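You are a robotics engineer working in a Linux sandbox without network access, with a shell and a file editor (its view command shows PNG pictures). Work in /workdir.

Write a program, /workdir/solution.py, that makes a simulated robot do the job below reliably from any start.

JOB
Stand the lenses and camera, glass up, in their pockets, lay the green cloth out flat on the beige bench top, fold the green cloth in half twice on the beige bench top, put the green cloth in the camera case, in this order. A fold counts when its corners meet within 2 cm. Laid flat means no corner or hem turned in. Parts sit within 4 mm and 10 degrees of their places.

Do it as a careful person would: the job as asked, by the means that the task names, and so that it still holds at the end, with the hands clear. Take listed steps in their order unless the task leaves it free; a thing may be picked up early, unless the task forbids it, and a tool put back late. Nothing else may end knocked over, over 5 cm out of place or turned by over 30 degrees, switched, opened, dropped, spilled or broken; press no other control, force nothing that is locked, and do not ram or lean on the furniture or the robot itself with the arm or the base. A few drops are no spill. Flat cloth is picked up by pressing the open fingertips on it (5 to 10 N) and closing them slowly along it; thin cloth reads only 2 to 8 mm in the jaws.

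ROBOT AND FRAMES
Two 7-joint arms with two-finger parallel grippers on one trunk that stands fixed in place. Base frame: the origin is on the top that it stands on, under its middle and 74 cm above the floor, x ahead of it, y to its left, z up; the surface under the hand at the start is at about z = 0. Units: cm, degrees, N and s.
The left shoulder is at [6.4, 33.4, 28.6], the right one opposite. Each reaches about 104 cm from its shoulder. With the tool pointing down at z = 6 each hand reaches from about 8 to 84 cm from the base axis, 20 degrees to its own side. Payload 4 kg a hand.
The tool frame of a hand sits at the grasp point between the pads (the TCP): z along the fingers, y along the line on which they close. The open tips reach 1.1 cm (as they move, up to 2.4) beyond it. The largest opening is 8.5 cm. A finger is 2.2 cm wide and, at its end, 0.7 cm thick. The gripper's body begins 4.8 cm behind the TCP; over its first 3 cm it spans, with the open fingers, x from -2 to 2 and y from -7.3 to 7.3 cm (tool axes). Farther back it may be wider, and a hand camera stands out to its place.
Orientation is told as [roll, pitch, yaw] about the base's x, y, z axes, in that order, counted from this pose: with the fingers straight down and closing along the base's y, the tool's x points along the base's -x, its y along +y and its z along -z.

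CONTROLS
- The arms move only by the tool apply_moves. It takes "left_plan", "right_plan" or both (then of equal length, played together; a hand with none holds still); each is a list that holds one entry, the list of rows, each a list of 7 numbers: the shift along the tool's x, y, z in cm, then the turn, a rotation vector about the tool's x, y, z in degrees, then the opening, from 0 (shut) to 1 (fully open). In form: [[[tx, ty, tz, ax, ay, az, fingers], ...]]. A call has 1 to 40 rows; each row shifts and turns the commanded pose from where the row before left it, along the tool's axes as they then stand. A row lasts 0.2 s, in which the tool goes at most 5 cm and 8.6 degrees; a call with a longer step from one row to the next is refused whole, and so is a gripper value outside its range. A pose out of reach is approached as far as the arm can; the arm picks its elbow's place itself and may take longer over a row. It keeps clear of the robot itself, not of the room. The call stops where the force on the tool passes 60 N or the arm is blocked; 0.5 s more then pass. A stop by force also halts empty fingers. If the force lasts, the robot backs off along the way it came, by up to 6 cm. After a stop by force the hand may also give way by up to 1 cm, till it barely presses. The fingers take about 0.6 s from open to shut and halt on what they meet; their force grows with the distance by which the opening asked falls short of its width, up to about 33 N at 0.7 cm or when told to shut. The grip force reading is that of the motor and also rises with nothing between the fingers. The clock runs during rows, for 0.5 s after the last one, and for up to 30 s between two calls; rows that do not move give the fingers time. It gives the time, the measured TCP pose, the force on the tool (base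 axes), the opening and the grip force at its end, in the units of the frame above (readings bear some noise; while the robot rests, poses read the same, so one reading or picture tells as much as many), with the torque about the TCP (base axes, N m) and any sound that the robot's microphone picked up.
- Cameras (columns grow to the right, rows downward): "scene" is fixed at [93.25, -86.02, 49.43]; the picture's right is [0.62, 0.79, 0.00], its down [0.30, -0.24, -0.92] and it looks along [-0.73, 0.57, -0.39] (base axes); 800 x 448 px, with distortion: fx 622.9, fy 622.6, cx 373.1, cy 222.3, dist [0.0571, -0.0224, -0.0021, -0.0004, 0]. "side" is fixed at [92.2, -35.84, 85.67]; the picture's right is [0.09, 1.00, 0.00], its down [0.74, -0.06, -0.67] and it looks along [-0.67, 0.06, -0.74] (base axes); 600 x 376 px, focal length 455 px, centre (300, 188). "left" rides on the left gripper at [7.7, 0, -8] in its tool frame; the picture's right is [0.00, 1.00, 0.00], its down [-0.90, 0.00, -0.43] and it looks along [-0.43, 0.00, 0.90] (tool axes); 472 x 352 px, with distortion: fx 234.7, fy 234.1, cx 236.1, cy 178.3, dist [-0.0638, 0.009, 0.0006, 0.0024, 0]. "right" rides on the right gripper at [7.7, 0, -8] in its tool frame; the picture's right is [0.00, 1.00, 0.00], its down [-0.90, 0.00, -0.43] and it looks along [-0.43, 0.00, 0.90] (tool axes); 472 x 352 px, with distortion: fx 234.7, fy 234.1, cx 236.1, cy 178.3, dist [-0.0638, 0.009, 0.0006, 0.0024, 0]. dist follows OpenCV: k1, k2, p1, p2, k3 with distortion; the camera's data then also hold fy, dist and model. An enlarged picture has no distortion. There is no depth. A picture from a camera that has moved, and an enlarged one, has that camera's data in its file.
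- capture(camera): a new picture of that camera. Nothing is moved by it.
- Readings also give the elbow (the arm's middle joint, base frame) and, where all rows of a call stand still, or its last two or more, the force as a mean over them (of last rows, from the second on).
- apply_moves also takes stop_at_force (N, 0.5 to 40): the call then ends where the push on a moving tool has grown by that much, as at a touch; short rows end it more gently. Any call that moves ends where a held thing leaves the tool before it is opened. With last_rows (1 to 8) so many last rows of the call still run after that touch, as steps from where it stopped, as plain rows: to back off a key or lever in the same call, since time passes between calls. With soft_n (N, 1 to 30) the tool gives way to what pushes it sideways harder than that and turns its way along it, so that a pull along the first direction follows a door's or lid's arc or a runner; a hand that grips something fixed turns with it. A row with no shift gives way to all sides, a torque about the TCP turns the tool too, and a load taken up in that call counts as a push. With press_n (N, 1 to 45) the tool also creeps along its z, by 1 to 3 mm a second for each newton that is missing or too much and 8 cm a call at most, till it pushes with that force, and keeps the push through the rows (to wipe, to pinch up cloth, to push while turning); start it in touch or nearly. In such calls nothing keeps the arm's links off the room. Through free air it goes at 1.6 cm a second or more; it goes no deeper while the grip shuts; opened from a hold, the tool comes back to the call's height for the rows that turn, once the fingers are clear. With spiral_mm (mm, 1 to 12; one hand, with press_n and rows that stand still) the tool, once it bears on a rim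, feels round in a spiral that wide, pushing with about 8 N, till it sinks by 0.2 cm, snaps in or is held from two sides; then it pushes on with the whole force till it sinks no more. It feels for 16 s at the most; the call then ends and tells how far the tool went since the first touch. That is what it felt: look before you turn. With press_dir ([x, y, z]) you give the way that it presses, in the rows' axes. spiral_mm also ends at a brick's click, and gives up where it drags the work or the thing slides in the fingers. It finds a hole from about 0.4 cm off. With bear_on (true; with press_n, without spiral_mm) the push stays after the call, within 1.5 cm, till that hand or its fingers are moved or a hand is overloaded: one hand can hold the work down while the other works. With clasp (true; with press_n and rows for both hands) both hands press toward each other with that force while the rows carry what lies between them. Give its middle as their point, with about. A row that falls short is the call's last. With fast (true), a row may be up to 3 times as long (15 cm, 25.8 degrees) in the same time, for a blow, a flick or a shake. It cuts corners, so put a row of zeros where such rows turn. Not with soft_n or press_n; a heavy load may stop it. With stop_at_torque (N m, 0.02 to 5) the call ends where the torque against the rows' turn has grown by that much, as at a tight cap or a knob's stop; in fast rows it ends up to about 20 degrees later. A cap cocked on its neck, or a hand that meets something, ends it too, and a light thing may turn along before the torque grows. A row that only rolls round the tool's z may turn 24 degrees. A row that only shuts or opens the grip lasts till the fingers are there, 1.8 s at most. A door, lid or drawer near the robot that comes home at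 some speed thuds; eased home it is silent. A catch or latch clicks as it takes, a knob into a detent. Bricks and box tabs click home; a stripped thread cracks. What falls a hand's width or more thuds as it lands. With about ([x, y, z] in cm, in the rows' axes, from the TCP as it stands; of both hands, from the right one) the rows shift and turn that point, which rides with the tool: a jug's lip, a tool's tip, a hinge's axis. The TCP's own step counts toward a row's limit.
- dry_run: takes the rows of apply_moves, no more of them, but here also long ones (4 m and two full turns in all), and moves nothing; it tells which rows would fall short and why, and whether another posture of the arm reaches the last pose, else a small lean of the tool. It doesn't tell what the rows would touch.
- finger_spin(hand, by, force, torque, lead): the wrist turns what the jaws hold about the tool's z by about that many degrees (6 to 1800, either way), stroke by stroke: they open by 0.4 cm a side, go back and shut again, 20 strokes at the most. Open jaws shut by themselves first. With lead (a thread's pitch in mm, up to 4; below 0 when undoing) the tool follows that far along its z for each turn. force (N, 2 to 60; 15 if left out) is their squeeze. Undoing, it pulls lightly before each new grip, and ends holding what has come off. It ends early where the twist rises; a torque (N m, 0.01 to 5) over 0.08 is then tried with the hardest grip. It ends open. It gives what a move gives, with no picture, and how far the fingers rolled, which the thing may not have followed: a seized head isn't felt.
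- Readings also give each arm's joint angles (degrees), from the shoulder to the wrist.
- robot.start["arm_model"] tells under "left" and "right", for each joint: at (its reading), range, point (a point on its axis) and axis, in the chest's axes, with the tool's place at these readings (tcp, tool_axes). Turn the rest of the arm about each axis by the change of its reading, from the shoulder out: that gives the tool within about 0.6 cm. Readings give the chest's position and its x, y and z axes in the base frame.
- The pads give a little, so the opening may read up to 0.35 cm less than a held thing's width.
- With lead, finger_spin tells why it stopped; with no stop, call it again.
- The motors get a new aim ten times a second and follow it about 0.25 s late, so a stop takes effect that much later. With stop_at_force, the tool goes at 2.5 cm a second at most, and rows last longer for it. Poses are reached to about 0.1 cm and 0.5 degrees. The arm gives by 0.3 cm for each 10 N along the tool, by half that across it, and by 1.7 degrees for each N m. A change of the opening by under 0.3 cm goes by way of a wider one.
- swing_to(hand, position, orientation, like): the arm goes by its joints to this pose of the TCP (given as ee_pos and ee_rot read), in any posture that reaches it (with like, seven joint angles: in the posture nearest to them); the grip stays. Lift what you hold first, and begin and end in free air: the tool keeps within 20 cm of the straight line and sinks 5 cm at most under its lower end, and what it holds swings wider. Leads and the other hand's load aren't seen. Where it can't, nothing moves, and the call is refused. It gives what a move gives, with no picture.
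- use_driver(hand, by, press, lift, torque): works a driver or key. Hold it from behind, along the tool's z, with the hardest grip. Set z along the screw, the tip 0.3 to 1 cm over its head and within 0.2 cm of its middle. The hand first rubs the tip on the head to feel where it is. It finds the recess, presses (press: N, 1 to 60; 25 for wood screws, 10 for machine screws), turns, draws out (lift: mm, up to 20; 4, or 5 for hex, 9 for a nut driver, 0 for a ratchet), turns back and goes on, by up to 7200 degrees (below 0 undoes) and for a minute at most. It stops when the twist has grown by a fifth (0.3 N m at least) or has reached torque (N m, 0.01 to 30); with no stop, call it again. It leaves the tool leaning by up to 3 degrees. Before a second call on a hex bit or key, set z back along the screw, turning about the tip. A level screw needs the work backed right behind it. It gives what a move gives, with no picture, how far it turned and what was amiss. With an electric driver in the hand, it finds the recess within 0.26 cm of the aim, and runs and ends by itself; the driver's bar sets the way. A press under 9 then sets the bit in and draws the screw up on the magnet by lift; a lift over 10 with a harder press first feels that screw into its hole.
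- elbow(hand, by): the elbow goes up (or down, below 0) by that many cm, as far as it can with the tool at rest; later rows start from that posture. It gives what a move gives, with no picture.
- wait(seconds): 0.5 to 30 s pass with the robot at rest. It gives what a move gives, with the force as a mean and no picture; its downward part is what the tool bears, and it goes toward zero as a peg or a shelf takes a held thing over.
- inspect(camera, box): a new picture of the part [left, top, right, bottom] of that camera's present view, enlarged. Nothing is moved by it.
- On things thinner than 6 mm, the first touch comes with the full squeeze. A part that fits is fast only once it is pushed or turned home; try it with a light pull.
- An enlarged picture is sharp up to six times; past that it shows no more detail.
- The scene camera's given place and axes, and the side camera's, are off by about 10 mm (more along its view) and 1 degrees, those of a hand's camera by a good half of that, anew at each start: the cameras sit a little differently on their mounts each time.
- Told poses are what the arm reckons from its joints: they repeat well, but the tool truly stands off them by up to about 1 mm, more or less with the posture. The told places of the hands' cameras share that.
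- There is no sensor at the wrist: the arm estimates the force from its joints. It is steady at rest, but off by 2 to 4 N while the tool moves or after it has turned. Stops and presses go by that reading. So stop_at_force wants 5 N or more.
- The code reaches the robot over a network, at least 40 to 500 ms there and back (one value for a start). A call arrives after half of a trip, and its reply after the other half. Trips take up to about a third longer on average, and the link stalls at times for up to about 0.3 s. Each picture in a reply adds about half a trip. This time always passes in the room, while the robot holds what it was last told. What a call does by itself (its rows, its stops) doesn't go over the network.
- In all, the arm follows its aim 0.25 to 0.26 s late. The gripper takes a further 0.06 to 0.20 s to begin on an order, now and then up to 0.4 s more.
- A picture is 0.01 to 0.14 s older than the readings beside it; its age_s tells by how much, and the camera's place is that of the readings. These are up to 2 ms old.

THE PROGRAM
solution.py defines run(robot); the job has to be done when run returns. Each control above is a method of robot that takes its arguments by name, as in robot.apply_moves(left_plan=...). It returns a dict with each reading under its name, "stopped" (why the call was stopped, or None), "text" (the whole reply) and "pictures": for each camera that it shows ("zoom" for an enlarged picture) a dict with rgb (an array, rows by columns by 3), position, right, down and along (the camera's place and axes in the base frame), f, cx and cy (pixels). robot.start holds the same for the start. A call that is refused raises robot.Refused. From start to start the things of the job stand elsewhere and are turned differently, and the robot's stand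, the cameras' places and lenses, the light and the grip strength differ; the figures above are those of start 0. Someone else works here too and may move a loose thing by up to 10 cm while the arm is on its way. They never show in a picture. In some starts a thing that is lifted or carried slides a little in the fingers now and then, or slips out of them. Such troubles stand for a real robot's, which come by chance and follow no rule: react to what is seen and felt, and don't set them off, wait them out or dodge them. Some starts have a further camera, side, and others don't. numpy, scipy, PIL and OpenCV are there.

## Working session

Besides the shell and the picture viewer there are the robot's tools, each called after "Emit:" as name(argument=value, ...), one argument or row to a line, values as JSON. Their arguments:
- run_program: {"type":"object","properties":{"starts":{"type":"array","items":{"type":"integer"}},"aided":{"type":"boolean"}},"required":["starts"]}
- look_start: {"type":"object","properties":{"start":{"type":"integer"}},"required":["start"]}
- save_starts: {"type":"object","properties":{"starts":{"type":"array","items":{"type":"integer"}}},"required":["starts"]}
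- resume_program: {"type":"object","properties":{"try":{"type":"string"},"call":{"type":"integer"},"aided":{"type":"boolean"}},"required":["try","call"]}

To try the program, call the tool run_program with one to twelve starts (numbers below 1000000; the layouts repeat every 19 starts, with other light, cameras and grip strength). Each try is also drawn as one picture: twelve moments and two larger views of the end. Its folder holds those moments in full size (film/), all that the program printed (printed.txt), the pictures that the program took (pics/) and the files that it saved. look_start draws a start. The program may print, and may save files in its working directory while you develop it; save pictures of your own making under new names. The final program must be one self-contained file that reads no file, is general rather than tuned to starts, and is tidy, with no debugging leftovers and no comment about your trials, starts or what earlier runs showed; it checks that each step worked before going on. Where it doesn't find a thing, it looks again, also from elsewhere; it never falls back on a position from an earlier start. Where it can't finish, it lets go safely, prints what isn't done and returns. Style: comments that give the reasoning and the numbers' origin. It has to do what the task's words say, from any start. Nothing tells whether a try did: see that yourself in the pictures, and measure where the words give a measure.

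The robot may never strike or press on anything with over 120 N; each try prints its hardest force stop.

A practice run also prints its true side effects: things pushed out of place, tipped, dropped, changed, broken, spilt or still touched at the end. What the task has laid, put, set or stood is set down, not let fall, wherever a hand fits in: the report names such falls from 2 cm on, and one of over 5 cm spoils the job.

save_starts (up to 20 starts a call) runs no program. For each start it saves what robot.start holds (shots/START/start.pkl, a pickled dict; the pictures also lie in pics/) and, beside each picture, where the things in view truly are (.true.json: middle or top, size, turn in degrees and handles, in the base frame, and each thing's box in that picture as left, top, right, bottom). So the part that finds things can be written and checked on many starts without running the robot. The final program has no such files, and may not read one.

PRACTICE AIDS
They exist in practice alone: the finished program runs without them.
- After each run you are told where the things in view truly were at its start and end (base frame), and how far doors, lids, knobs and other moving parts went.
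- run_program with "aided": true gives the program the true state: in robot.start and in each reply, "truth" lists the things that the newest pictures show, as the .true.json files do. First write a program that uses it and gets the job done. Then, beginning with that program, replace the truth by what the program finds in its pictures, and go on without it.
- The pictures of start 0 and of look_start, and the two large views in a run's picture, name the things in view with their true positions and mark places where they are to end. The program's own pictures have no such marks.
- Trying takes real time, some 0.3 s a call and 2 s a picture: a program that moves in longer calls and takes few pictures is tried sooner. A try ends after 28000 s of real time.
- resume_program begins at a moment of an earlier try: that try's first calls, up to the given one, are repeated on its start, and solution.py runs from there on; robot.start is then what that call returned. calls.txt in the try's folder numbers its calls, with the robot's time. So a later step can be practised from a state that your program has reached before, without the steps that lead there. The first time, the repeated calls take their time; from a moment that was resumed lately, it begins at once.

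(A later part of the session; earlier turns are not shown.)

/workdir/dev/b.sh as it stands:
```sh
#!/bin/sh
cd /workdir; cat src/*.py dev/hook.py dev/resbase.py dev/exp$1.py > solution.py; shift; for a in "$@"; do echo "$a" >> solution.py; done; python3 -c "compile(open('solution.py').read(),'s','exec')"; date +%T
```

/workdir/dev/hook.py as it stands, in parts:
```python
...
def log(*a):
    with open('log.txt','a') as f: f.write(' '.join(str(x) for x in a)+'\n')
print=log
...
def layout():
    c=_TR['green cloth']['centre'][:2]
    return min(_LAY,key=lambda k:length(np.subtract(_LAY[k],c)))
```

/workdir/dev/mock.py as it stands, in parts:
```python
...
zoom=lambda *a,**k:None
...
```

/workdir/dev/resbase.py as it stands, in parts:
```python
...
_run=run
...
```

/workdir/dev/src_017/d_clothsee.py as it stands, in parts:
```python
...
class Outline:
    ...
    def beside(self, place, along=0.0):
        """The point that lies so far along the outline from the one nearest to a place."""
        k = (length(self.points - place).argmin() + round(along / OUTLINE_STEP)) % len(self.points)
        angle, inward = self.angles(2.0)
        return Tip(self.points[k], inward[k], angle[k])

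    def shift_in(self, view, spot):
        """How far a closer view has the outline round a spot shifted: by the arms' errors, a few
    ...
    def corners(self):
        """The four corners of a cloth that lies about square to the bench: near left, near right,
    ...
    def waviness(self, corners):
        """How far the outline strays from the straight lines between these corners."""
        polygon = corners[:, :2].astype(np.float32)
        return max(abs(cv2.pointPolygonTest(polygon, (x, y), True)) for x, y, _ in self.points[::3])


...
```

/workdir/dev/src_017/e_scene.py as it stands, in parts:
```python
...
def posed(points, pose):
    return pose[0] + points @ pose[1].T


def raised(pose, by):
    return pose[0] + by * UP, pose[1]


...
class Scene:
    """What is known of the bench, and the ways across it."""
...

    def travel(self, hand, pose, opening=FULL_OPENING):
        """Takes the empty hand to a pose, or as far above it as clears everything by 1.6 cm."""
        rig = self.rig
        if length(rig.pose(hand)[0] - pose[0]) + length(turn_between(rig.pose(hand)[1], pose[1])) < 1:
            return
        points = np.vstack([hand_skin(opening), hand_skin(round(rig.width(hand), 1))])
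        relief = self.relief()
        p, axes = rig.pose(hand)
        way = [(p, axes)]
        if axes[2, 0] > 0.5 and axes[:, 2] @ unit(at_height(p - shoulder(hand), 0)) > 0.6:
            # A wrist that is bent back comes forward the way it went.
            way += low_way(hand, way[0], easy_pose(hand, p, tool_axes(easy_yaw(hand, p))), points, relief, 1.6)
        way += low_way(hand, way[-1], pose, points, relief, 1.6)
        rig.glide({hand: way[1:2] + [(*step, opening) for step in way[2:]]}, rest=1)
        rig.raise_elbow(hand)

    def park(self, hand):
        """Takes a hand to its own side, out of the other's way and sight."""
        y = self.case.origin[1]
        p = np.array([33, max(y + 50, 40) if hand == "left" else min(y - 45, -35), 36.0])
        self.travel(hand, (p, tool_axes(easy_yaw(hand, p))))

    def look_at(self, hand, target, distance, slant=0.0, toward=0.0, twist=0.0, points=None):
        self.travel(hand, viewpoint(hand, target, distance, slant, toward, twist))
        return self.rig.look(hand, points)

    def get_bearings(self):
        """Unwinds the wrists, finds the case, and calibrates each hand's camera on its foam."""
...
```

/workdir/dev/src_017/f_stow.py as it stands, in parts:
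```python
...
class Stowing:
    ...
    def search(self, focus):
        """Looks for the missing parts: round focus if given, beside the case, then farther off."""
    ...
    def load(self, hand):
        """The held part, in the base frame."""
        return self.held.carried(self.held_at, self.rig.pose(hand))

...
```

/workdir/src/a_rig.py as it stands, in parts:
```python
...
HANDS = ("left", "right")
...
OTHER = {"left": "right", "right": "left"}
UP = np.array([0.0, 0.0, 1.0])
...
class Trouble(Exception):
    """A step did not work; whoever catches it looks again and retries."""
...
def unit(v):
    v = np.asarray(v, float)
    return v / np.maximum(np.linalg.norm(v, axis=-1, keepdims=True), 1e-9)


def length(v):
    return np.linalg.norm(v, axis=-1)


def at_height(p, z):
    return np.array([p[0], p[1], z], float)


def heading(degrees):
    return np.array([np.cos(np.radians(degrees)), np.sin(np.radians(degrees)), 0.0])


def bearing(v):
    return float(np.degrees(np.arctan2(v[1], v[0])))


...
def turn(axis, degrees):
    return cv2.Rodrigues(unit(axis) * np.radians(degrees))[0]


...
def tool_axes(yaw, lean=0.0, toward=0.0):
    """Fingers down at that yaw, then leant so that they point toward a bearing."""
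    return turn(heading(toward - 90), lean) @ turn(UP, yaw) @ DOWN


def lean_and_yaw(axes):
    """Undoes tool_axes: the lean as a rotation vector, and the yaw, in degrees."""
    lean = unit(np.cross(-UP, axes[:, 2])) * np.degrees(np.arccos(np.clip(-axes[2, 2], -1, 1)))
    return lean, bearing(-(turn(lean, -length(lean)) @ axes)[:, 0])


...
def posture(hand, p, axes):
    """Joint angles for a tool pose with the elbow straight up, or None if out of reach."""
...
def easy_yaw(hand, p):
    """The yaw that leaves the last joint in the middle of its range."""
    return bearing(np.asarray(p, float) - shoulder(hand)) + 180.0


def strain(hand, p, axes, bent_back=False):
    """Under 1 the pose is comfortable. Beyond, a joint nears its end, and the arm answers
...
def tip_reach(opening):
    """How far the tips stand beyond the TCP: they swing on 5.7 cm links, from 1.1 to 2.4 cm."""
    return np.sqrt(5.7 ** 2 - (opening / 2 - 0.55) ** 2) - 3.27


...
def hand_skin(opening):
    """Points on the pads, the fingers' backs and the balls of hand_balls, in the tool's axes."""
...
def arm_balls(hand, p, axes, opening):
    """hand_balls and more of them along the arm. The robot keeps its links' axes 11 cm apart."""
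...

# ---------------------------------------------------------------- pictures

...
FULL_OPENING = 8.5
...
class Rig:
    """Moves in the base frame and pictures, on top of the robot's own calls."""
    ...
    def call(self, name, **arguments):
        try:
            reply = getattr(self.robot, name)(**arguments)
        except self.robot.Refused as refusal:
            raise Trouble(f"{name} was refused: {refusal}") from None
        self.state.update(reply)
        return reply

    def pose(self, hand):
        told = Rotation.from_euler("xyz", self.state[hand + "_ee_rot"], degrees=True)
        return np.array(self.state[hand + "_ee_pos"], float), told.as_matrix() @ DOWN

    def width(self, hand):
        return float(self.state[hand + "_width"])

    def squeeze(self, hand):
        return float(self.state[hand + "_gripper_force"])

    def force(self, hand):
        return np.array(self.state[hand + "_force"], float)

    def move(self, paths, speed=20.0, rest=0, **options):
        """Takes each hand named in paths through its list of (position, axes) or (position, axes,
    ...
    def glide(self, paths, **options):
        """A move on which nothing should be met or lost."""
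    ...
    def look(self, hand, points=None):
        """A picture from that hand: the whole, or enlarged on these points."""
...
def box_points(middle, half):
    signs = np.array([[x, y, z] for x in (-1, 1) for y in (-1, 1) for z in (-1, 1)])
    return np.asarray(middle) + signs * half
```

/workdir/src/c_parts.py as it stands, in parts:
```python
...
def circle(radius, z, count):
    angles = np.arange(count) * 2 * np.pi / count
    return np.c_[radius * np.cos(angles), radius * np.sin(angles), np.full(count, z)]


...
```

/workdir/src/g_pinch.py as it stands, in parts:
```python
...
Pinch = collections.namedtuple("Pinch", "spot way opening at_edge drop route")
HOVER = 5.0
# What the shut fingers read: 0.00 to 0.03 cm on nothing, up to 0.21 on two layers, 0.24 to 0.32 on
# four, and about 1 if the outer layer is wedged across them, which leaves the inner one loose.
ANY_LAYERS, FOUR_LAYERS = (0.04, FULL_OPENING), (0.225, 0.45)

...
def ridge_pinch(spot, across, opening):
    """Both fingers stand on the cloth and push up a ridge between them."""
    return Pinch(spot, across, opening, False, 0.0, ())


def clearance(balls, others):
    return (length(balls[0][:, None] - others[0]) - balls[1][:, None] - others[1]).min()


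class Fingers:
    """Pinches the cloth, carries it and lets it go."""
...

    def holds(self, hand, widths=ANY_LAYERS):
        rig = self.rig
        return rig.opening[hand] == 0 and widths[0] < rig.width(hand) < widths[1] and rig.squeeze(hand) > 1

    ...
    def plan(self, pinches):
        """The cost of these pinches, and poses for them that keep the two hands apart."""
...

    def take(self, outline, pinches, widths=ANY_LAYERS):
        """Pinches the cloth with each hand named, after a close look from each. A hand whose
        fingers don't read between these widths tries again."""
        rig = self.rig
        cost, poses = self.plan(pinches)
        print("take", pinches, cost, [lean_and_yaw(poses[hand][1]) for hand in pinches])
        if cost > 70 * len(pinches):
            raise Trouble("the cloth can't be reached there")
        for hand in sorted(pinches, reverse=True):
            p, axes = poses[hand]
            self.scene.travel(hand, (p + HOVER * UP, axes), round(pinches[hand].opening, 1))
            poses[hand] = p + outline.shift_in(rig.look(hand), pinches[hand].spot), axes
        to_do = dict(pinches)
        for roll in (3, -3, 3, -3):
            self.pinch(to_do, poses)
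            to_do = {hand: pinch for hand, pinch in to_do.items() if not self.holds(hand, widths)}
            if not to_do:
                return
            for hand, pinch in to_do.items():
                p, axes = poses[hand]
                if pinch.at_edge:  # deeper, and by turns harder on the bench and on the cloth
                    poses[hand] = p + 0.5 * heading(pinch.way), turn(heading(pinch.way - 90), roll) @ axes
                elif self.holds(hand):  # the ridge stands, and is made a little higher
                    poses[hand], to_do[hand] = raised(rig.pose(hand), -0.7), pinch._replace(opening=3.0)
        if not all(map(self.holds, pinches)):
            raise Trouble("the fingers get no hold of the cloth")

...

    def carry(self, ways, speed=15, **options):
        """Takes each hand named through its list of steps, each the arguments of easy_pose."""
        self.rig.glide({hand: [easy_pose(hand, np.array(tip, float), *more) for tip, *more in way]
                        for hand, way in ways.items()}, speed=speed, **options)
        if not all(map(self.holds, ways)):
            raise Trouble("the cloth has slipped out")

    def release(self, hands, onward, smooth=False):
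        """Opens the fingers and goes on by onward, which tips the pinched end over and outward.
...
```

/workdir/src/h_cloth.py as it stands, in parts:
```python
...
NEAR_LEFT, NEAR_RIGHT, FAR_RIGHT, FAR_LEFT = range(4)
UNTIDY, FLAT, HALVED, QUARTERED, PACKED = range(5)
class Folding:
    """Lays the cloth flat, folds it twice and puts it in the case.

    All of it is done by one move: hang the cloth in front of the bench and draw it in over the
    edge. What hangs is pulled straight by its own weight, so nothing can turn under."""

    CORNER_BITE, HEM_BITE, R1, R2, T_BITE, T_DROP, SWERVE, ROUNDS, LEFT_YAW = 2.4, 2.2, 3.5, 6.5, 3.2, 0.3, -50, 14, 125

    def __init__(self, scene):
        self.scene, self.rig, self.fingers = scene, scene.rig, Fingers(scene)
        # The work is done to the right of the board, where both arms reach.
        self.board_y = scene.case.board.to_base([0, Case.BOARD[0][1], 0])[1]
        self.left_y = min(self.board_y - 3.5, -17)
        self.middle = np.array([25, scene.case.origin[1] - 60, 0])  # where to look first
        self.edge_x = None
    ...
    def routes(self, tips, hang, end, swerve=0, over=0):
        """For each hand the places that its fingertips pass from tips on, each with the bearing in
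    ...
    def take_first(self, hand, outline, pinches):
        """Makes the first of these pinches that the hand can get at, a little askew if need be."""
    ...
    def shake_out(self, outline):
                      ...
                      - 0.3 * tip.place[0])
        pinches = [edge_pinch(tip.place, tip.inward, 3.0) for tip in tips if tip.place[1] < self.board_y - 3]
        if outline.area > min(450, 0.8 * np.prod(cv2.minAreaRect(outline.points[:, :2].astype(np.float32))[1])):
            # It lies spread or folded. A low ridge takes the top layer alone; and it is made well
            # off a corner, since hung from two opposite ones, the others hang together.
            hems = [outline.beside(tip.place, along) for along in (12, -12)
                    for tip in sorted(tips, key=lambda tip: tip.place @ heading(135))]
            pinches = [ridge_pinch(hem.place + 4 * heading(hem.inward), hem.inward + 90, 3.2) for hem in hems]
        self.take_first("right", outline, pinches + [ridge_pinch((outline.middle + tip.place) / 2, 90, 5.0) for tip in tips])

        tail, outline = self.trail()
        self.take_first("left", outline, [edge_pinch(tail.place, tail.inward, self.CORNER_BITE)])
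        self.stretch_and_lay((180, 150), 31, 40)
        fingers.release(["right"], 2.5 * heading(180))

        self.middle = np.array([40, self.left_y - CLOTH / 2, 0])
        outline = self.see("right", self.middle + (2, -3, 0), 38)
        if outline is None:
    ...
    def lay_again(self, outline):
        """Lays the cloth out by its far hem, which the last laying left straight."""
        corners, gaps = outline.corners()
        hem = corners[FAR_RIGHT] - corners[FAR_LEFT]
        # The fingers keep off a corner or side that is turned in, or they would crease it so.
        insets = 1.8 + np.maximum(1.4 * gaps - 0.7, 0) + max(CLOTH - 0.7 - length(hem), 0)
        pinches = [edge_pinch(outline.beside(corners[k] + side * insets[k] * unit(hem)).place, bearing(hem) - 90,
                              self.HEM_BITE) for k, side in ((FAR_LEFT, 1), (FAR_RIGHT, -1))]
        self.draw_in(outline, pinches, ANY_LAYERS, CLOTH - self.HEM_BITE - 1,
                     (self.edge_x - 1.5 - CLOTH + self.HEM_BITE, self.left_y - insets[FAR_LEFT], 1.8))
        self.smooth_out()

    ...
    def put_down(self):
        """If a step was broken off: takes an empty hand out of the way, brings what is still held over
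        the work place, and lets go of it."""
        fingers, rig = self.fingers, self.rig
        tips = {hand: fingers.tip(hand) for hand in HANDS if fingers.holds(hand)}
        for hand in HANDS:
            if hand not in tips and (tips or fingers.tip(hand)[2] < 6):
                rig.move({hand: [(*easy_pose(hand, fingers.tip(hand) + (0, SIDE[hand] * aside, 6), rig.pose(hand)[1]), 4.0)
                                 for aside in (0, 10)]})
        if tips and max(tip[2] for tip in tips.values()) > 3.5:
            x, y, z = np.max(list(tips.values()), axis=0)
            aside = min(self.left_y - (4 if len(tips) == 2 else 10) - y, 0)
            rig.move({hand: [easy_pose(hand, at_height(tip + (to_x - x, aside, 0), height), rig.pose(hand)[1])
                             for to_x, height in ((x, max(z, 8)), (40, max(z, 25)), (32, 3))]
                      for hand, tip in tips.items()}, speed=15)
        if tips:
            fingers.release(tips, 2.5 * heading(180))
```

```bash
cd /workdir/dev && cat > u15.py <<'E'
import sys,glob,re,numpy as np
np.set_printoptions(precision=1,suppress=True,linewidth=220,sign=' ',floatmode='fixed')
for run in sys.argv[1:]:
  for d in sorted(glob.glob(f'/workdir/runs/{run}_start*'),key=lambda d:int(d.split('start')[1])):
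    s=d.split('start')[1]; order=None; P={}; hang=''
    for l in open(d+'/log.txt'):
        if l.startswith('CLOTH'): k=np.array(eval(l[6:l.index(']]')+2]))
        if l.startswith('pinch'): P[l.split()[1][0]]=np.array([float(x) for x in l[l.index('[')+1:l.index(']')].split()]); P['w'+l.split()[1][0]]=l.split()[2]
        if l.startswith('HELD') and order is not None:
            a,b=np.array(eval(l[l.index('['):])); u=(b-a)/np.linalg.norm(b-a); q=k[order]-(a+b)/2; al=q@u; ac=np.linalg.norm(q-np.outer(al,u),axis=1)
            hang='hang len %s al %s'%(ac,al-np.array([-1,1,1,-1])*17.55)
        if l.startswith('SURVEY'):
            w=l.split(); c=np.array(eval(l[l.rindex('[['):]))
            if w[3]=='1': order=[np.linalg.norm(k[:,:2]-q,axis=1).argmin() for q in c]; C=c; how=w[1][:3]
            if w[1]=='halve':
                u=c[1]-c[0]; u/=np.linalg.norm(u); M=np.array([u,[-u[1],u[0]]]).T; q=k[order,:2]@M
                U=C[1]+C[2]-C[0]-C[3]; U/=np.linalg.norm(U); V=np.array([-U[1],U[0]])
                off=np.array([(P['l'][:2]-(C[0]+C[3])/2)@V,(P['r'][:2]-(C[1]+C[2])/2)@V])
                print(s,how,'shear',np.array([(C[3]-C[0])@U,(C[2]-C[1])@U]),'pinchoff',off,hang,'| F-N L',q[3]-q[0],'R',q[2]-q[1],w[5],'sides',np.linalg.norm(c-np.roll(c,-1,0),axis=1))
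E
python3 u15.py 018 | sort -k2,2 -s
```

```text
64 lay shear [-0.8  0.2] pinchoff [ 0.0  0.0] hang len [ 17.6  16.2  16.1  16.9] al [ 0.8 -0.2  1.3  1.7] | F-N L [ 1.1 -0.2] R [ 0.8  0.1] 1.2 sides [ 34.7  17.9  36.1  17.8]
65 lay shear [ 0.3  0.4] pinchoff [ 0.1  0.1] hang len [ 16.5  15.7  16.1  15.2] al [-0.0 -0.3 -0.3  1.4] | F-N L [ 1.7 -0.8] R [-0.6 -0.0] 1.9 sides [ 35.6  17.9  36.1  17.8]
66 lay shear [-0.4 -0.0] pinchoff [-0.0  0.0] hang len [ 16.3  16.0  16.3  15.7] al [ 0.2 -0.3 -0.8 -0.2] | F-N L [ 0.0 -0.1] R [-0.4  0.4] 0.6 sides [ 36.0  18.1  36.1  17.7]
66 lay shear [ 0.4  0.8] pinchoff [ 0.2 -0.1] hang len [ 16.4  16.3  16.3  15.3] al [-0.2 -0.8 -0.0  0.2] | F-N L [ 0.5 -0.4] R [ 0.2  0.2] 1.0 sides [ 35.7  18.1  36.2  17.9]
67 lay shear [-1.0 -0.4] pinchoff [-0.2  0.1] hang len [ 15.7  16.0  16.4  15.2] al [ 0.4  0.1 -1.0  0.2] | F-N L [ 0.7 -0.7] R [-1.3  0.4] 1.6 sides [ 35.2  17.9  36.0  17.8]
67 lay shear [-0.9 -0.4] pinchoff [-0.2  0.1] hang len [ 16.1  16.1  16.3  15.2] al [ 1.0  0.1 -0.9 -0.6] | F-N L [-0.7 -0.3] R [-1.1  0.6] 1.2 sides [ 35.3  17.8  36.3  17.7]
68 lay shear [-0.5  0.1] pinchoff [-0.0  0.1] hang len [ 16.0  15.9  16.3  15.4] al [ 1.2  0.3 -0.8 -0.5] | F-N L [-1.1 -0.1] R [-1.1  0.1] 1.5 sides [ 35.1  17.9  35.9  17.8]
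69 lay shear [-0.9 -0.0] pinchoff [-0.1  0.2] hang len [ 15.7  16.1  16.1  15.9] al [ 0.5  0.2 -1.1 -0.7] | F-N L [-0.4  0.1] R [-1.4  0.0] 1.4 sides [ 35.6  18.1  35.9  17.8]
70 lay shear [-0.1  0.4] pinchoff [ 0.0 -0.0] hang len [ 16.2  16.0  16.1  14.8] al [ 0.4 -0.9  0.1  0.7] | F-N L [ 0.5 -0.3] R [ 0.7  0.3] 0.9 sides [ 35.4  17.8  36.1  17.7]
70 lay shear [-0.9  0.6] pinchoff [ 0.0  0.1] hang len [ 16.3  16.1  16.1  14.5] al [-0.3 -0.5 -0.4  0.4] | F-N L [ 1.3 -1.0] R [-0.3 -0.0] 1.8 sides [ 35.7  18.0  36.0  18.0]
71 lay shear [-0.5 -0.1] pinchoff [-0.0  0.1] hang len [ 16.5  16.4  16.1  15.7] al [ 0.6  0.5 -1.3 -0.2] | F-N L [ 0.4 -0.3] R [-1.5 -0.0] 1.9 sides [ 35.5  18.1  36.2  17.9]
71 lay shear [-0.7 -0.5] pinchoff [-0.2  0.3] hang len [ 16.2  16.4  15.9  15.6] al [ 0.7  0.1 -1.3 -0.1] | F-N L [-0.6 -0.3] R [-1.8 -0.2] 2.2 sides [ 35.1  16.7  36.2  18.0]
73 lay shear [ 0.7  1.6] pinchoff [ 0.3 -0.4] hang len [ 16.5  15.0  16.1  15.1] al [ 0.6 -1.0 -0.2  0.1] | F-N L [ 0.1 -1.1] R [-0.6  1.6] 1.8 sides [ 36.2  17.4  36.0  17.7]
63 sha shear [ 0.3  0.9] pinchoff [ 0.2 -0.2] hang len [ 16.1  16.3  16.4  15.5] al [ 0.6 -0.4  0.3  0.4] | F-N L [ 0.4 -0.1] R [ 0.3  0.4] 0.6 sides [ 35.5  18.3  36.1  18.0]
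63 sha shear [ 0.3  0.7] pinchoff [ 0.2 -0.3] hang len [ 15.6  16.4  15.9  15.2] al [ 0.6 -0.1 -0.6 -0.4] | F-N L [ 0.1 -0.2] R [-0.2 -0.1] 0.5 sides [ 35.4  17.9  35.9  17.7]
68 sha shear [ 0.1  0.3] pinchoff [ 0.1 -0.1] hang len [ 16.2  16.1  16.4  15.6] al [ 0.0 -1.0 -0.1 -0.3] | F-N L [ 0.2  0.3] R [ 0.2  0.1] 0.5 sides [ 35.2  17.7  36.2  17.7]
72 sha shear [ 0.2  1.4] pinchoff [ 0.2 -0.1] hang len [ 16.2  15.8  16.0  15.1] al [-0.1 -1.2 -0.5 -0.1] | F-N L [ 0.1 -0.2] R [ 0.0  0.0] 1.1 sides [ 35.7  18.2  36.1  17.5]
73 sha shear [ 0.2  0.7] pinchoff [ 0.3 -0.0] hang len [ 16.2  16.1  16.2  15.5] al [ 0.1 -0.5 -0.5 -0.4] | F-N L [-0.1 -0.2] R [-0.2  0.4] 0.6 sides [ 35.6  18.2  36.0  17.9]
```

```bash
cd /workdir/dev && cat > w1.py <<'E'
import glob,pickle
exec(''.join(open(f).read() for f in sorted(glob.glob('/workdir/src/*.py'))))
np.set_printoptions(precision=1,suppress=True,linewidth=200)
s=pickle.load(open(glob.glob('/workdir/shots/*/start.pkl')[0],'rb'))
m=s['arm_model']['right']
print([(j['range']) for j in m['joints']] if 'joints' in m else m)
def ax(trail,pitch,roll,side):
    u=heading(trail+90); z=u*np.cos(np.radians(pitch))-UP*np.sin(np.radians(pitch)); x=side*heading(trail)
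    return turn(z,-roll)@np.c_[x,np.cross(z,x),z]
for side in (1,-1):
  print('side',side)
  for tip,trail,pitch,roll in (((41,-47,4),40,27,0),((41,-47,20),40,27,0),((41,-47,20),40,10,0),((52,-43,20),20,27,0),((62.5,-39,19),0,27,0),((62.5,-39,19),0,10,0),((62.5,-39,7),0,27,0),((57,-39,5),0,27,60),((40,-39,3),0,27,60),((40,-39,3),0,27,90),((40,-39,3),0,37,90),((62.5,-31.5,7),0,27,0),((40,-31.5,3),0,27,90)):
    a=ax(trail,pitch,roll,side); p=np.array(tip)-2.4*a[:,2]
    print(tip,trail,pitch,roll,posture('right',p,a),'%.2f'%strain('right',p,a),'cam z %.2f'%a[2,0],'low %.1f'%posed(hand_skin(0.0),(p,a))[:,2].min())
E
python3 w1.py
```

```text
{'at': [33.11, 15.07, -10.43, 86.54, 2.72, 78.62, 136.23], 'range': [[-175.0, 175.0], [-126.0, 126.0], [-175.0, 175.0], [2.0, 145.0], [-175.0, 175.0], [-117.0, 117.0], [-175.0, 175.0]], 'point': [[6.0, -33.0, -12.83], [6.29, -33.45, 0.0], [11.22, -31.0, 20.32], [15.37, -27.54, 40.66], [29.7, -12.95, 36.59], [37.19, -5.76, 34.5], [37.18, -5.73, 17.75]], 'axis': [[0.0, 0.0, 1.0], [-0.5463, 0.8376, 0.0], [-0.2178, -0.1421, -0.9656], [-0.6837, 0.7282, 0.0471], [-0.7084, -0.6778, 0.197], [-0.6913, 0.7226, 0.0005], [0.0001, -0.0007, 1.0]], 'slides': [False, False, False, False, False, False, False], 'tcp': [37.18, -5.73, 3.55], 'tool_axes': [[-1.0, 0.0006, 0.0001], [0.0006, 1.0, 0.0007], [-0.0001, 0.0007, -1.0]]}
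side 1
(41, -47, 4) 40 27 0 [-34.2  76.1   0.   52.5 -15.3 112.8  76.7] 1.06 cam z 0.00 low 1.6
(41, -47, 20) 40 27 0 [-34.2  61.6   0.   53.8 -17.3 125.4  72.4] 1.32 cam z 0.00 low 17.6
(41, -47, 20) 40 10 0 [-34.9  74.1   0.   43.1 -23.5 140.1  68.9] 1.61 cam z 0.00 low 14.4
(52, -43, 20) 20 27 0 [-34.   65.5   0.   44.8 -37.7 121.2  49.9] 1.23 cam z 0.00 low 17.6
(62.5, -39, 19) 0 27 0 [-32.3  64.6   0.   48.8 -51.2 104.8  36.7] 0.89 cam z 0.00 low 16.6
(62.5, -39, 19) 0 10 0 [-34.5  75.3   0.   42.2 -63.1 114.5  36.6] 1.09 cam z 0.00 low 13.4
(62.5, -39, 7) 0 27 0 [-32.3  75.    0.   48.5 -49.6  98.4  44.6] 0.76 cam z 0.00 low 4.6
(57, -39, 5) 0 27 60 [-35.   71.2   0.   63.3 -46.9  92.7 114.2] 0.94 cam z 0.77 low 3.8
(40, -39, 3) 0 27 60 [-46.4  63.6   0.   94.7 -38.7  79.4 135. ] 1.11 cam z 0.77 low 1.8
(40, -39, 3) 0 27 90 [-46.4  63.6   0.   94.7 -38.7  79.4 165. ] 1.35 cam z 0.89 low 2.0
(40, -39, 3) 0 37 90 [-43.8  56.2   0.  101.1 -37.8  70.1 162.7] 1.33 cam z 0.80 low 2.1
(62.5, -31.5, 7) 0 27 0 [-26.5  70.1   0.   61.2 -52.9  89.9  47.8] 0.59 cam z 0.00 low 4.6
(40, -31.5, 3) 0 27 90 [-39.7  61.5   0.  105.3 -46.2  71.8 169.3] 1.39 cam z 0.89 low 2.0
side -1
(41, -47, 4) 40 27 0 [ -34.2   76.1    0.    52.5  -15.3  112.8 -103.3] 1.06 cam z 0.00 low 1.6
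(41, -47, 20) 40 27 0 [ -34.2   61.6    0.    53.8  -17.3  125.4 -107.6] 1.32 cam z 0.00 low 17.6
(41, -47, 20) 40 10 0 [ -34.9   74.1    0.    43.1  -23.5  140.1 -111.1] 1.61 cam z 0.00 low 14.4
(52, -43, 20) 20 27 0 [ -34.    65.5    0.    44.8  -37.7  121.2 -130.1] 1.23 cam z 0.00 low 17.6
(62.5, -39, 19) 0 27 0 [ -32.3   64.6    0.    48.8  -51.2  104.8 -143.3] 1.17 cam z 0.00 low 16.6
(62.5, -39, 19) 0 10 0 [ -34.5   75.3    0.    42.2  -63.1  114.5 -143.4] 1.18 cam z 0.00 low 13.4
(62.5, -39, 7) 0 27 0 [ -32.3   75.     0.    48.5  -49.6   98.4 -135.4] 1.11 cam z 0.00 low 4.6
(57, -39, 5) 0 27 60 [-35.   71.2   0.   63.3 -46.9  92.7 -65.8] 0.65 cam z -0.77 low 1.8
(40, -39, 3) 0 27 60 [-46.4  63.6   0.   94.7 -38.7  79.4 -45. ] 0.49 cam z -0.77 low -0.2
(40, -39, 3) 0 27 90 [-46.4  63.6   0.   94.7 -38.7  79.4 -15. ] 0.49 cam z -0.89 low -1.2
(40, -39, 3) 0 37 90 [-43.8  56.2   0.  101.1 -37.8  70.1 -17.3] 0.46 cam z -0.80 low 1.2
(62.5, -31.5, 7) 0 27 0 [ -26.5   70.1    0.    61.2  -52.9   89.9 -132.2] 1.08 cam z 0.00 low 4.6
(40, -31.5, 3) 0 27 90 [-39.7  61.5   0.  105.3 -46.2  71.8 -10.7] 0.44 cam z -0.89 low -1.2
```

```bash
cd /workdir/dev && cat > u16.py <<'E'
import sys,glob,re,collections
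R=collections.defaultdict(list)
for run in sys.argv[1:]:
  for d in sorted(glob.glob(f'/workdir/runs/{run}_start*')):
    last={}; kind=None
    for l in open(d+'/log.txt'):
        if l.startswith('take'):
            kind=('2' if l.count('Pinch(')==2 else 'L' if "'left'" in l else 'R')+(' edge ' if 'at_edge=True' in l else ' ridge ')+'%.1f'%float(re.search(r'opening=([\d.]+)',l)[1]); n=collections.Counter()
        if l.startswith('pinch'):
            w=l.split(); n[w[1]]+=1; e=[float(w[2]),"'"*(n[w[1]]-1)]; R[kind].append(e); last[w[1]]=e
        if l.startswith('Looking') and ('slipped' in l or 'stopped' in l):
            for h in last:
                if h in l or 'slipped' in l: last[h][1]+='!'
        if l.startswith('SURVEY'): last={}
for k in sorted(R): print(k,' '.join('%d%s'%(round(100*w),f) for w,f in sorted(R[k])))
E
python3 u16.py 016 017 018
```

```text
2 edge 3.4 0 0 0' 0' 0'' 0'' 0''' 0''' 15 15 15 17 17 17 19' 19' 19' 19'' 19'' 19'' 19''' 19''' 20 20 20 20 20' 20' 20' 20' 20'' 20'' 20'' 20'' 20''' 20''' 20''' 21 21' 24 24''' 25''' 27 27 27 28 28 28 28 29 29 29 29'' 32 36
2 edge 3.6 0 0 0 0 0 0 0 0 0 0 0' 0' 0' 0' 0'' 0''' 8! 13 14 15 15 15 15 15 15 15 15 15 15 15 15 15 15 15 15'' 16 16 16 16 16 16 16 16 16 16 16 16 16 16 16! 16' 16' 16' 17 17 17 17 19 19 19 19 19 19' 20 20 20 21' 21'' 21'' 22 24'
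2 edge 3.9 15 19 19 19 19' 19' 19' 19'' 19'' 19''' 19''' 19''' 21 21' 21' 21'' 21'' 21''' 21''' 24 25 25 27 27 28 28 29 32 81''
2 edge 4.2 21 27 28 29 32 32
2 edge 5.0 28 29 29 29 29 33''' 88'' 105' 107
2 ridge 3.5 14 15 19 19 19 19 19 19 19 19 19 19 19 19 19 19 19 19 19 20 20 20 20 20 20 20 20 20 20 20 20 20 20 20 20 20 20 20 20 20 20 20 20 20 20 20 20 20 21 21 21 21 21 21 21 21 21 21 21 21 22 22 22 23 23 25 26 26
2 ridge 5.2 24 25 26 27 93 99
2 ridge 6.5 23 25 25 25 25 25 25 25' 27 27 27 27 27 27 27 27 27 27' 28 28 28 28 28 28 28 28 28 28 28 28 28 28 28 28 28 28 28 28 29 29 29 29 29 29 29 29 31 32 35 35' 40 43 45 92 105 113 115
2 ridge 8.0 26 29 29 29 32 33
L edge 3.8 0 0 0 0 0 0 0 0 0 0 0 0 0 0 0 0 0 0 0 0' 0' 0' 0' 0' 0' 0' 0' 0' 0' 0' 0' 0' 0'' 0'' 0'' 0'' 0'' 0'' 0'' 0'' 0''' 0''' 0''' 0''' 0''' 0''' 0''' 0''' 0''' 3'' 4'' 8! 8'! 9! 10 11! 11'''! 12 12 12! 13! 14 14' 15 15 15 15 15 15 15 15 15 15 15 15! 15' 15' 16 16 16 16 16 16 16 16 16 16 16 16 16 16 16 16 16 16 16 16 16 16 16' 16'' 17 17 17 17 17 17 17 17 17 17 17 17 17 17! 17' 17'' 19 19 20 21 94''
R edge 3.8 0 0 0 0 0 0 0 0 0' 0' 0' 8 11 12 12 12 12 12 13 13 14 14 15 15 15 15 15 15 15 15' 15' 15'' 16 16 16 16 16 16 16 16 16 16 16 16' 16' 16' 16'' 16'' 17 17 17 17 17 17 17 19 20 20 20 21 21
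R edge 4.4 0 15 15 15 15 15 16 16 16 16 16 16 16 16 16 16 16 16 16 17 17 17 17 17 17' 19 19 19 19 19 19 19 19 19 20 20 20 20 20 20 20 20 20 20 21 21 21 22 23 23 24 24 24 24 24 25 29 59 79 101
R ridge 3.2 0 0 0 0' 0'' 0''' 3 7! 8! 8'! 15 15 15 16 16 16 16 16' 17 17 17 17' 19 19 20 21 21 24 36
R ridge 5.0 25 93!
```

```bash
cd /workdir && cp -r src dev/src_018 && python3 - <<'E'
import re
def sub(f,a,b):
    s=open(f).read(); assert s.count(a)==1,(f,a,s.count(a)); open(f,'w').write(s.replace(a,b))
g='src/g_pinch.py'; h='src/h_cloth.py'; e='src/e_scene.py'; a='src/a_rig.py'
cl='''def clearance(balls, others):
    return (length(balls[0][:, None] - others[0]) - balls[1][:, None] - others[1]).min()


'''
sub(g,cl,'')
sub(a,'# ---------------------------------------------------------------- pictures',cl+'# ---------------------------------------------------------------- pictures')
sub(e,'''    def travel(self, hand, pose, opening=FULL_OPENING):
        """Takes the empty hand to a pose, or as far above it as clears everything by 1.6 cm."""
        rig = self.rig
''','''    def travel(self, hand, pose, opening=FULL_OPENING, other_stays=False):
        """Takes the empty hand to a pose, or as far above it as clears everything by 1.6 cm. The other
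        arm makes way if it has to and its fingers are open."""
        rig, other = self.rig, OTHER[hand]
''')
sub(e,'''        rig.glide({hand: way[1:2] + [(*step''','''        if rig.opening[other] > 0 and not other_stays:
            balls = arm_balls(other, *rig.pose(other), rig.width(other))
            if min(clearance(arm_balls(hand, *step, opening), balls) for step in way[2:]) < 2:
                self.park(other, other_stays=True)
        rig.glide({hand: way[1:2] + [(*step''')
sub(e,'def park(self, hand):','def park(self, hand, other_stays=False):')
sub(e,'self.travel(hand, (p, tool_axes(easy_yaw(hand, p))))','self.travel(hand, (p, tool_axes(easy_yaw(hand, p))), other_stays=other_stays)')
sub(g,'round(pinches[hand].opening, 1))\n','round(pinches[hand].opening, 1), other_stays=True)\n')
sub(g,'''# What the shut fingers read: 0.00 to 0.03 cm on nothing, up to 0.21 on two layers, 0.24 to 0.32 on
# four, and about 1 if the outer layer is wedged across them, which leaves the inner one loose.
ANY_LAYERS, FOUR_LAYERS = (0.04, FULL_OPENING), (0.225, 0.45)''','''# What the shut fingers read: up to 0.03 cm on nothing, up to 0.13 on a fringe that would slip out,
# 0.15 to 0.21 on two layers, 0.24 to 0.32 on four, and about 1 if the outer layer is wedged across
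# them, which leaves the inner one loose.
ANYTHING, TWO_LAYERS, FOUR_LAYERS = (0.04, FULL_OPENING), (0.135, 0.7), (0.225, 0.45)''')
sub(g,'def holds(self, hand, widths=ANY_LAYERS)','def holds(self, hand, widths=ANYTHING)')
s=open(g).read()
i,j=s.index('    def take(self'),s.index('    def carry(self')
s=s[:i]+'''    def approach(self, outline, pinches):
        """Brings each hand named over its pinch; gives the poses, set right by a close look."""
        cost, poses = self.plan(pinches)
        print("take", pinches, cost, [lean_and_yaw(poses[hand][1]) for hand in pinches])
        if cost > 70 * len(pinches):
            raise Trouble("the cloth can't be reached there")
        for hand in sorted(pinches, reverse=True):
            p, axes = poses[hand]
            self.scene.travel(hand, (p + HOVER * UP, axes), round(pinches[hand].opening, 1), other_stays=True)
            poses[hand] = p + outline.shift_in(self.rig.look(hand), pinches[hand].spot), axes
        return poses

    def take(self, outline, pinches, widths=TWO_LAYERS):
        """Pinches the cloth with each hand named. A hand whose fingers don't read between these
        widths tries again."""
        poses = self.approach(outline, pinches)
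        for roll in (3, -3, 3, -3):
            self.close(pinches, self.touch_down(pinches, poses))
            pinches = {hand: pinch for hand, pinch in pinches.items() if not self.holds(hand, widths)}
            if not pinches:
                return
            for hand, pinch in pinches.items():
                p, axes = poses[hand]
                pinches[hand] = pinch._replace(opening=pinch.opening + 0.7)  # a longer stretch buckles sooner
                if pinch.at_edge:  # by turns harder on the bench and on the cloth
                    poses[hand] = p + 0.35 * heading(pinch.way), turn(heading(pinch.way - 90), roll) @ axes
                elif self.holds(hand):  # the ridge stands, and is made a little higher
                    poses[hand], pinches[hand] = raised(self.rig.pose(hand), -0.7), pinch._replace(opening=3.5)
        self.rig.move({hand: [(*raised(self.rig.pose(hand), up), 4.0) for up in (0, 6)] for hand in pinches})
        raise Trouble("the fingers get no firm hold of the cloth")

    def touch_down(self, pinches, poses):
        """Sets the open fingertips down at these poses. Gives what each hand reads for a push of 8 N."""
        rig = self.rig
        rig.glide({hand: [(*raised(poses[hand], up), pinch.opening) for up in (0.7 + 1.8 * pinch.at_edge, 0.7)]
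                   for hand, pinch in pinches.items()}, speed=10, rest=1)
        pushes = {hand: 8 + float(np.clip(rig.force(hand)[2], -2.5, 5)) for hand in pinches}  # nothing is touched yet
        for hand in pinches:
            rig.move({hand: [rig.pose(hand)]}, rest=5, press_n=pushes[hand], press_dir=(-poses[hand][1][2]).tolist())
        return pushes

    def sweep(self, pinches, pushes, by=FULL_OPENING):
        """Closes the fingers by that much along the bench; those of both hands at once, since the cloth
        follows the first to close."""
        rig, paths = self.rig, {}
        for hand, pinch in pinches.items():
            p, axes = rig.pose(hand)
            before, after = rig.opening[hand], max(rig.opening[hand] - by, 0)
            # The tool backs off as the closing tips advance, and at an edge it follows the outer finger.
            paths[hand] = [(p + pinch.at_edge * (before - after) / 2 * heading(pinch.way)
                            - (tip_reach(after) - tip_reach(before)) * axes[:, 2], axes, after)]
        rig.move(paths, speed=3, rest=1, press_n=float(np.mean([pushes[hand] for hand in pinches])),
                 press_dir=unit(-sum(rig.pose(hand)[1][2] for hand in pinches)).tolist())

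    def close(self, pinches, pushes):
        """Shuts the fingers on what they sweep up, and lifts them off the bench."""
        self.sweep(pinches, pushes)
        for hand in pinches:
            self.tighten(hand)
        self.rig.move({hand: [raised(self.rig.pose(hand), 1.2)] for hand in pinches}, speed=3)
        for hand in pinches:
            print("pinch", hand, self.rig.width(hand), self.rig.squeeze(hand), self.tip(hand))

    def tighten(self, hand):
        """Only a first touch under 0.6 cm comes with the full squeeze, so a weak grip is made anew."""
        rig = self.rig
        for up in (0.15, 0.25, 0.25):
            if rig.squeeze(hand) < 14 or rig.width(hand) > FOUR_LAYERS[1] and up < 0.2:
                print("regrip", rig.width(hand), rig.squeeze(hand))
                rig.move({hand: [(*raised(rig.pose(hand), up), opening) for opening in (rig.width(hand) + 0.4, 0.0)]},
                         rest=1)

'''+s[j:]
open(g,'w').write(s)
s=open(h).read().replace('ANY_LAYERS','TWO_LAYERS'); open(h,'w').write(s)
sub(h,'= 2.4, 2.2, 3.5, 6.5, 3.2, 0.3','= 3.0, 2.2, 3.5, 6.5, 3.2, 0.3')
sub(h,'''        self.take_first("right", outline, pinches + [ridge_pinch((outline.middle + tip.place) / 2, 90, 5.0) for tip in tips])
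''','''        pinches += [ridge_pinch((outline.middle + tip.place) / 2, 90, 5.0) for tip in tips]
        # Should it hang over the edge, a pinch close to it could let it slide off.
        self.take_first("right", outline, sorted(pinches, key=lambda pinch: pinch.spot[0] > self.edge_x - 7))
''')
sub(h,'((x, max(z, 8)), (40, max(z, 25)), (32, 3))','((x, max(z, 8)), (32, max(z, 28)), (26, 3))')
E
tail -22 dev/exp9.py; grep -n "rig.opening\|park(" src/f_stow.py
```

```text
            q=at_height(c[FAR_RIGHT],1.3*(self.last=='pack')); self.rig.look('right',box_points(q,3.5))
            if self.last=='quarter' and s: self.scene.look_at('right',q,20,50,110,points=box_points(q,3.5))
        if s==0 and self.last in('quarter','pack','shift') or s==0 and _t.time()-_T0>1400: raise SystemExit
        return s
    last='heap'; n=0
    def pack(self,o):
        self.T_BITE,self.T_DROP=TV[(self.i//2+self.n)%4]; self.n+=1; log('VARIANT',self.T_BITE,self.T_DROP)
        if self.n==1 and _t.time()-_T0<2000: self.last='shift'; Folding.pack(self,o,np.array([self.edge_x-13,self.left_y-8.5,0]),0)
        else: self.last='pack'; Folding.pack(self,o)
def _w(n):
    def f(self,*a):
        self.last=n; return getattr(Folding,n)(self,*a)
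    setattr(X,n,f)
for n in 'shake_out lay_again halve quarter put_down'.split(): _w(n)
def go(robot):
    for t in robot.start.get('truth',[]):
        if 'centre' in t: _TR[t['name']]=t
    rig=Rig(robot); scene=Scene(rig); scene.get_bearings(); f=X(scene)
    rig.call('capture',camera='scene'); f.i=i=(layout()+7)%19
    f.R2=(6.5,8.0)[i%2]
    log('VARIANT',f.R2)
    f.run(); log('END',f.stage)
91:            scene.park(OTHER[hand])
148:        scene.park(OTHER[hand])
221:        if rig.width(hand) < rig.opening[hand] + 0.5:
254:        if rig.width(hand) > rig.opening[hand] + 0.5:
256:        if rig.opening[hand] < FULL_OPENING:
```

```bash
cd /workdir && cat > dev/exp11.py <<'E'

def _rep(self,tag):
    self.rig.call('capture',camera='scene'); t=cl()
    log('HELD',tag,[self.tip(h).round(2).tolist() for h in HANDS])
def scoop_axes(trail,pitch):
    return turn(heading(trail),-pitch)@np.c_[heading(trail),-UP,heading(trail+90)]
def scoop_pose(tip,axes,opening):
    """lower pad's tip at tip"""
    return tip-axes@(0,opening/2,tip_reach(opening)),axes,opening
_F=Folding
class Folding(_F):
    ROUNDS=30; last='heap'; n=0; DELTA=1.0; GATHER=2.5; PITCH=33
    def hanging(self):
        if self.last in('quarter','pack'):
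            zoom(self.rig,sum(map(self.fingers.tip,HANDS))/2-7*UP,22,tag=self.last); log('HELD','hang',[self.fingers.tip(h).round(2).tolist() for h in HANDS])
    def judge(self,o):
        s=_F.judge(self,o); t=cl(); c,g=o.corners(); k=np.array(t['own_corners']); D=np.sort(length(k[:,None]-k),axis=1)
        log('SURVEY',self.last,'->',s,'miss %.1f'%(D[:,1].max() if self.last=='halve' else D.max()),'area %.0f'%o.area,'gaps',g,'sides',length(c-np.roll(c,-1,0)),'wav %.2f'%o.waviness(c),c[:,:2].round(1).tolist())
        if self.last in('quarter','pack') and D.max()<7:
            z=1.3*(self.last=='pack'); q=at_height(c[FAR_RIGHT]+(-1,1,0),z); self.rig.look('right',box_points(at_height(o.middle,z),(11,11,0)))
            self.scene.look_at('right',q,20,45,135,points=q+circle(4.5,0,12))
            if self.last=='quarter':
                q=c[NEAR_RIGHT]+(2,0,0); self.scene.look_at('right',q,20,55,90,points=q+circle(4.5,0,12))
            if self.last=='quarter' and D.max()<4: s=QUARTERED
        if s==PACKED: s=0
        T=_t.time()-_T0
        if T>2300 or s==0 and T>1500: raise SystemExit
        return s
    def pack(self,o):
        self.T_BITE=(2.8,3.4)[(layout0//2+self.n)%2]; self.n+=1; log('VARIANT',self.T_BITE); Folding.last='pack'; _F.pack(self,o)
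    def quarter(self,outline):
        Folding.last='quarter'; self.GATHER=(2.4,3.3)[layout0%2]; log('VARIANT',self.GATHER)
        rig,fingers=self.rig,self.fingers
        c=outline.corners()[0]
        t=unit(c[NEAR_LEFT]+c[FAR_LEFT]-c[NEAR_RIGHT]-c[FAR_RIGHT]); trail=bearing(t); u=heading(trail+90)
        spine,hem=[end+((outline.beside(end).place-end)@u)*u for end in (c[:2].mean(0),c[2:].mean(0))]
        pinches={'left':ridge_pinch(spine-2.2*u,trail,6.0),'right':ridge_pinch(hem+1.9*u+self.DELTA*t,trail,8.3)}
        way=(15.5,(self.edge_x-18,self.left_y-1.5,1.8))
        route=self.routes([spine-2.2*u,hem+2.2*u],*way)['left']
        pinches['left']=pinches['left']._replace(route=[(place,tr-route[0][1]) for place,tr in (*route[:3:2],route[-1])])
        poses=fingers.approach(outline,pinches)
        pushes=fingers.touch_down(pinches,poses)
        fingers.sweep(pinches,pushes,self.GATHER)
        p,a=rig.pose('right'); mid=p+tip_reach(rig.opening['right'])*a[:,2]
        mouth=hem+((mid-hem)@t)*t
        log('MOUTH',mouth,mid,trail)
        box=box_points(mouth+u+1.5*UP,3.0)
        rig.look('right',box)
        axes=scoop_axes(trail,self.PITCH)
        rig.glide({'right':[(p+5*UP,a,rig.opening['right']+0.8),scoop_pose(mouth-u+6*UP,scoop_axes(trail,self.PITCH+8),5),scoop_pose(mouth-1.2*u+2.5*UP,axes,5)]},speed=15)
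        rig.glide({'right':[scoop_pose(mouth-1.0*u+0.9*UP,axes,5)]},speed=6,rest=1)
        rig.look('right',box)
        rig.glide({'right':[scoop_pose(mouth+2.2*u+0.9*UP,axes,5)]},speed=4,rest=1)
        rig.look('right',box); zoom(rig,mouth,14,tag='in')
        rig.glide({'right':[scoop_pose(mouth+2.6*u+2.2*UP,axes,4),scoop_pose(mouth+2.6*u+2.6*UP,axes,0)]},speed=4,rest=1)
        fingers.tighten('right')
        rig.look('right',box)
        log('pinch','right',rig.width('right'),rig.squeeze('right'),fingers.tip('right'))
        fingers.close({'left':pinches['left']},pushes)
        _rep(fingers,'pinch')
        tips=list(map(fingers.tip,HANDS)); off={'left':np.zeros(3),'right':self.DELTA*t+1.2*UP}
        ways={hand:[(place+turn(UP,tr-route[0][1])@off[hand],turn(UP,tr-route[0][1])@rig.pose(hand)[1],tr+90*(hand=='right')) for place,tr in route]
              for hand,route in self.routes([tips[0],tips[1]-off['right']],*way).items()}
        fingers.carry({hand:steps[:1] for hand,steps in ways.items()},speed=12,rest=1)
        self.hanging()
        fingers.carry({hand:steps[1:3] for hand,steps in ways.items()},rest=2)
        self.hanging()
        fingers.carry({hand:steps[3:] for hand,steps in ways.items()})
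        self.middle=at_height(sum(map(fingers.tip,HANDS))/2+(7,0,0),0)
        tip,axes,u=fingers.tip('right'),rig.pose('right')[1],heading(90)
        box=box_points(tip,3.5)
        rig.look('right',box); _rep(fingers,'down')
        rig.move({'right':[scoop_pose(tip,axes,2.5),scoop_pose(at_height(tip-0.5*u,1.3),axes,3.5),scoop_pose(at_height(tip-5*u,1.3),axes,3.5)]},speed=5,rest=1)
        rig.look('right',box); _rep(fingers,'out')
        rig.move({'right':[raised(rig.pose('right'),8)]})
        fingers.release(['left'],2.8*heading(180))
def _w(n):
    def f(self,*a):
        Folding.last=n; return getattr(_F,n)(self,*a)
    setattr(Folding,n,f)
for n in 'shake_out lay_again halve'.split(): _w(n)
def go(robot):
    global layout0
    for t in robot.start.get('truth',[]):
        if 'centre' in t: _TR[t['name']]=t
    layout0=(layout()+2)%19
    if layout() in FULL: return _run(robot)
    rig=Rig(robot); scene=Scene(rig); scene.get_bearings(); f=Folding(scene)
    f.run(); log('END',f.stage)
FULL=(5,8)
E
dev/b.sh 11; cd dev; export OMP_NUM_THREADS=1; python3 mock.py -9 0; python3 mock.py 21 3
```

```text
09:25:44
SURVEY heap -> 0
  roll 18 left -70
  ! 33 ['shake_out', 'smooth_out', 'rel', 'release'] {'left': (np.float64(1.11), array([ 17., -26.,   3.]), array([ 80.,  46.,   0., 103.,  19.,   7., -44.]))} gap 5.7 room 0.2
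  ! 34 ['survey', 'make_room', 'travel', 'glide'] {'left': (np.float64(1.06), array([ 17., -25.,  13.]), array([ 80.,  34.,   0., 105.,  13.,  11., -37.]))} gap 5.8 room 7.0
SURVEY shake_out -> 0
  ! 47 ['lay_again', 'smooth_out', 'rel', 'release'] {'left': (np.float64(1.04), array([ 18., -25.,   3.]), array([ 75.,  46.,   0., 102., -34.,  10.,  48.]))} gap 4.9 room 0.2
SURVEY lay_again -> 1
SURVEY halve -> 2
VARIANT 2.4
SURVEY quarter -> 3
VARIANT 3.4
SURVEY pack -> 4
  roll 118 left -70
  ! 133 ['shake_out', 'smooth_out', 'rel', 'release'] {'left': (np.float64(1.11), array([ 17., -26.,   3.]), array([ 80.,  46.,   0., 103.,  19.,   7., -44.]))} gap 5.7 room 0.2
END 0
SURVEY heap -> 0
  roll 18 left -72
SURVEY shake_out -> 0
SURVEY lay_again -> 1
SURVEY halve -> 2
VARIANT 3.3
SURVEY quarter -> 3
VARIANT 2.8
SURVEY pack -> 4
  roll 118 left -72
END 0
```

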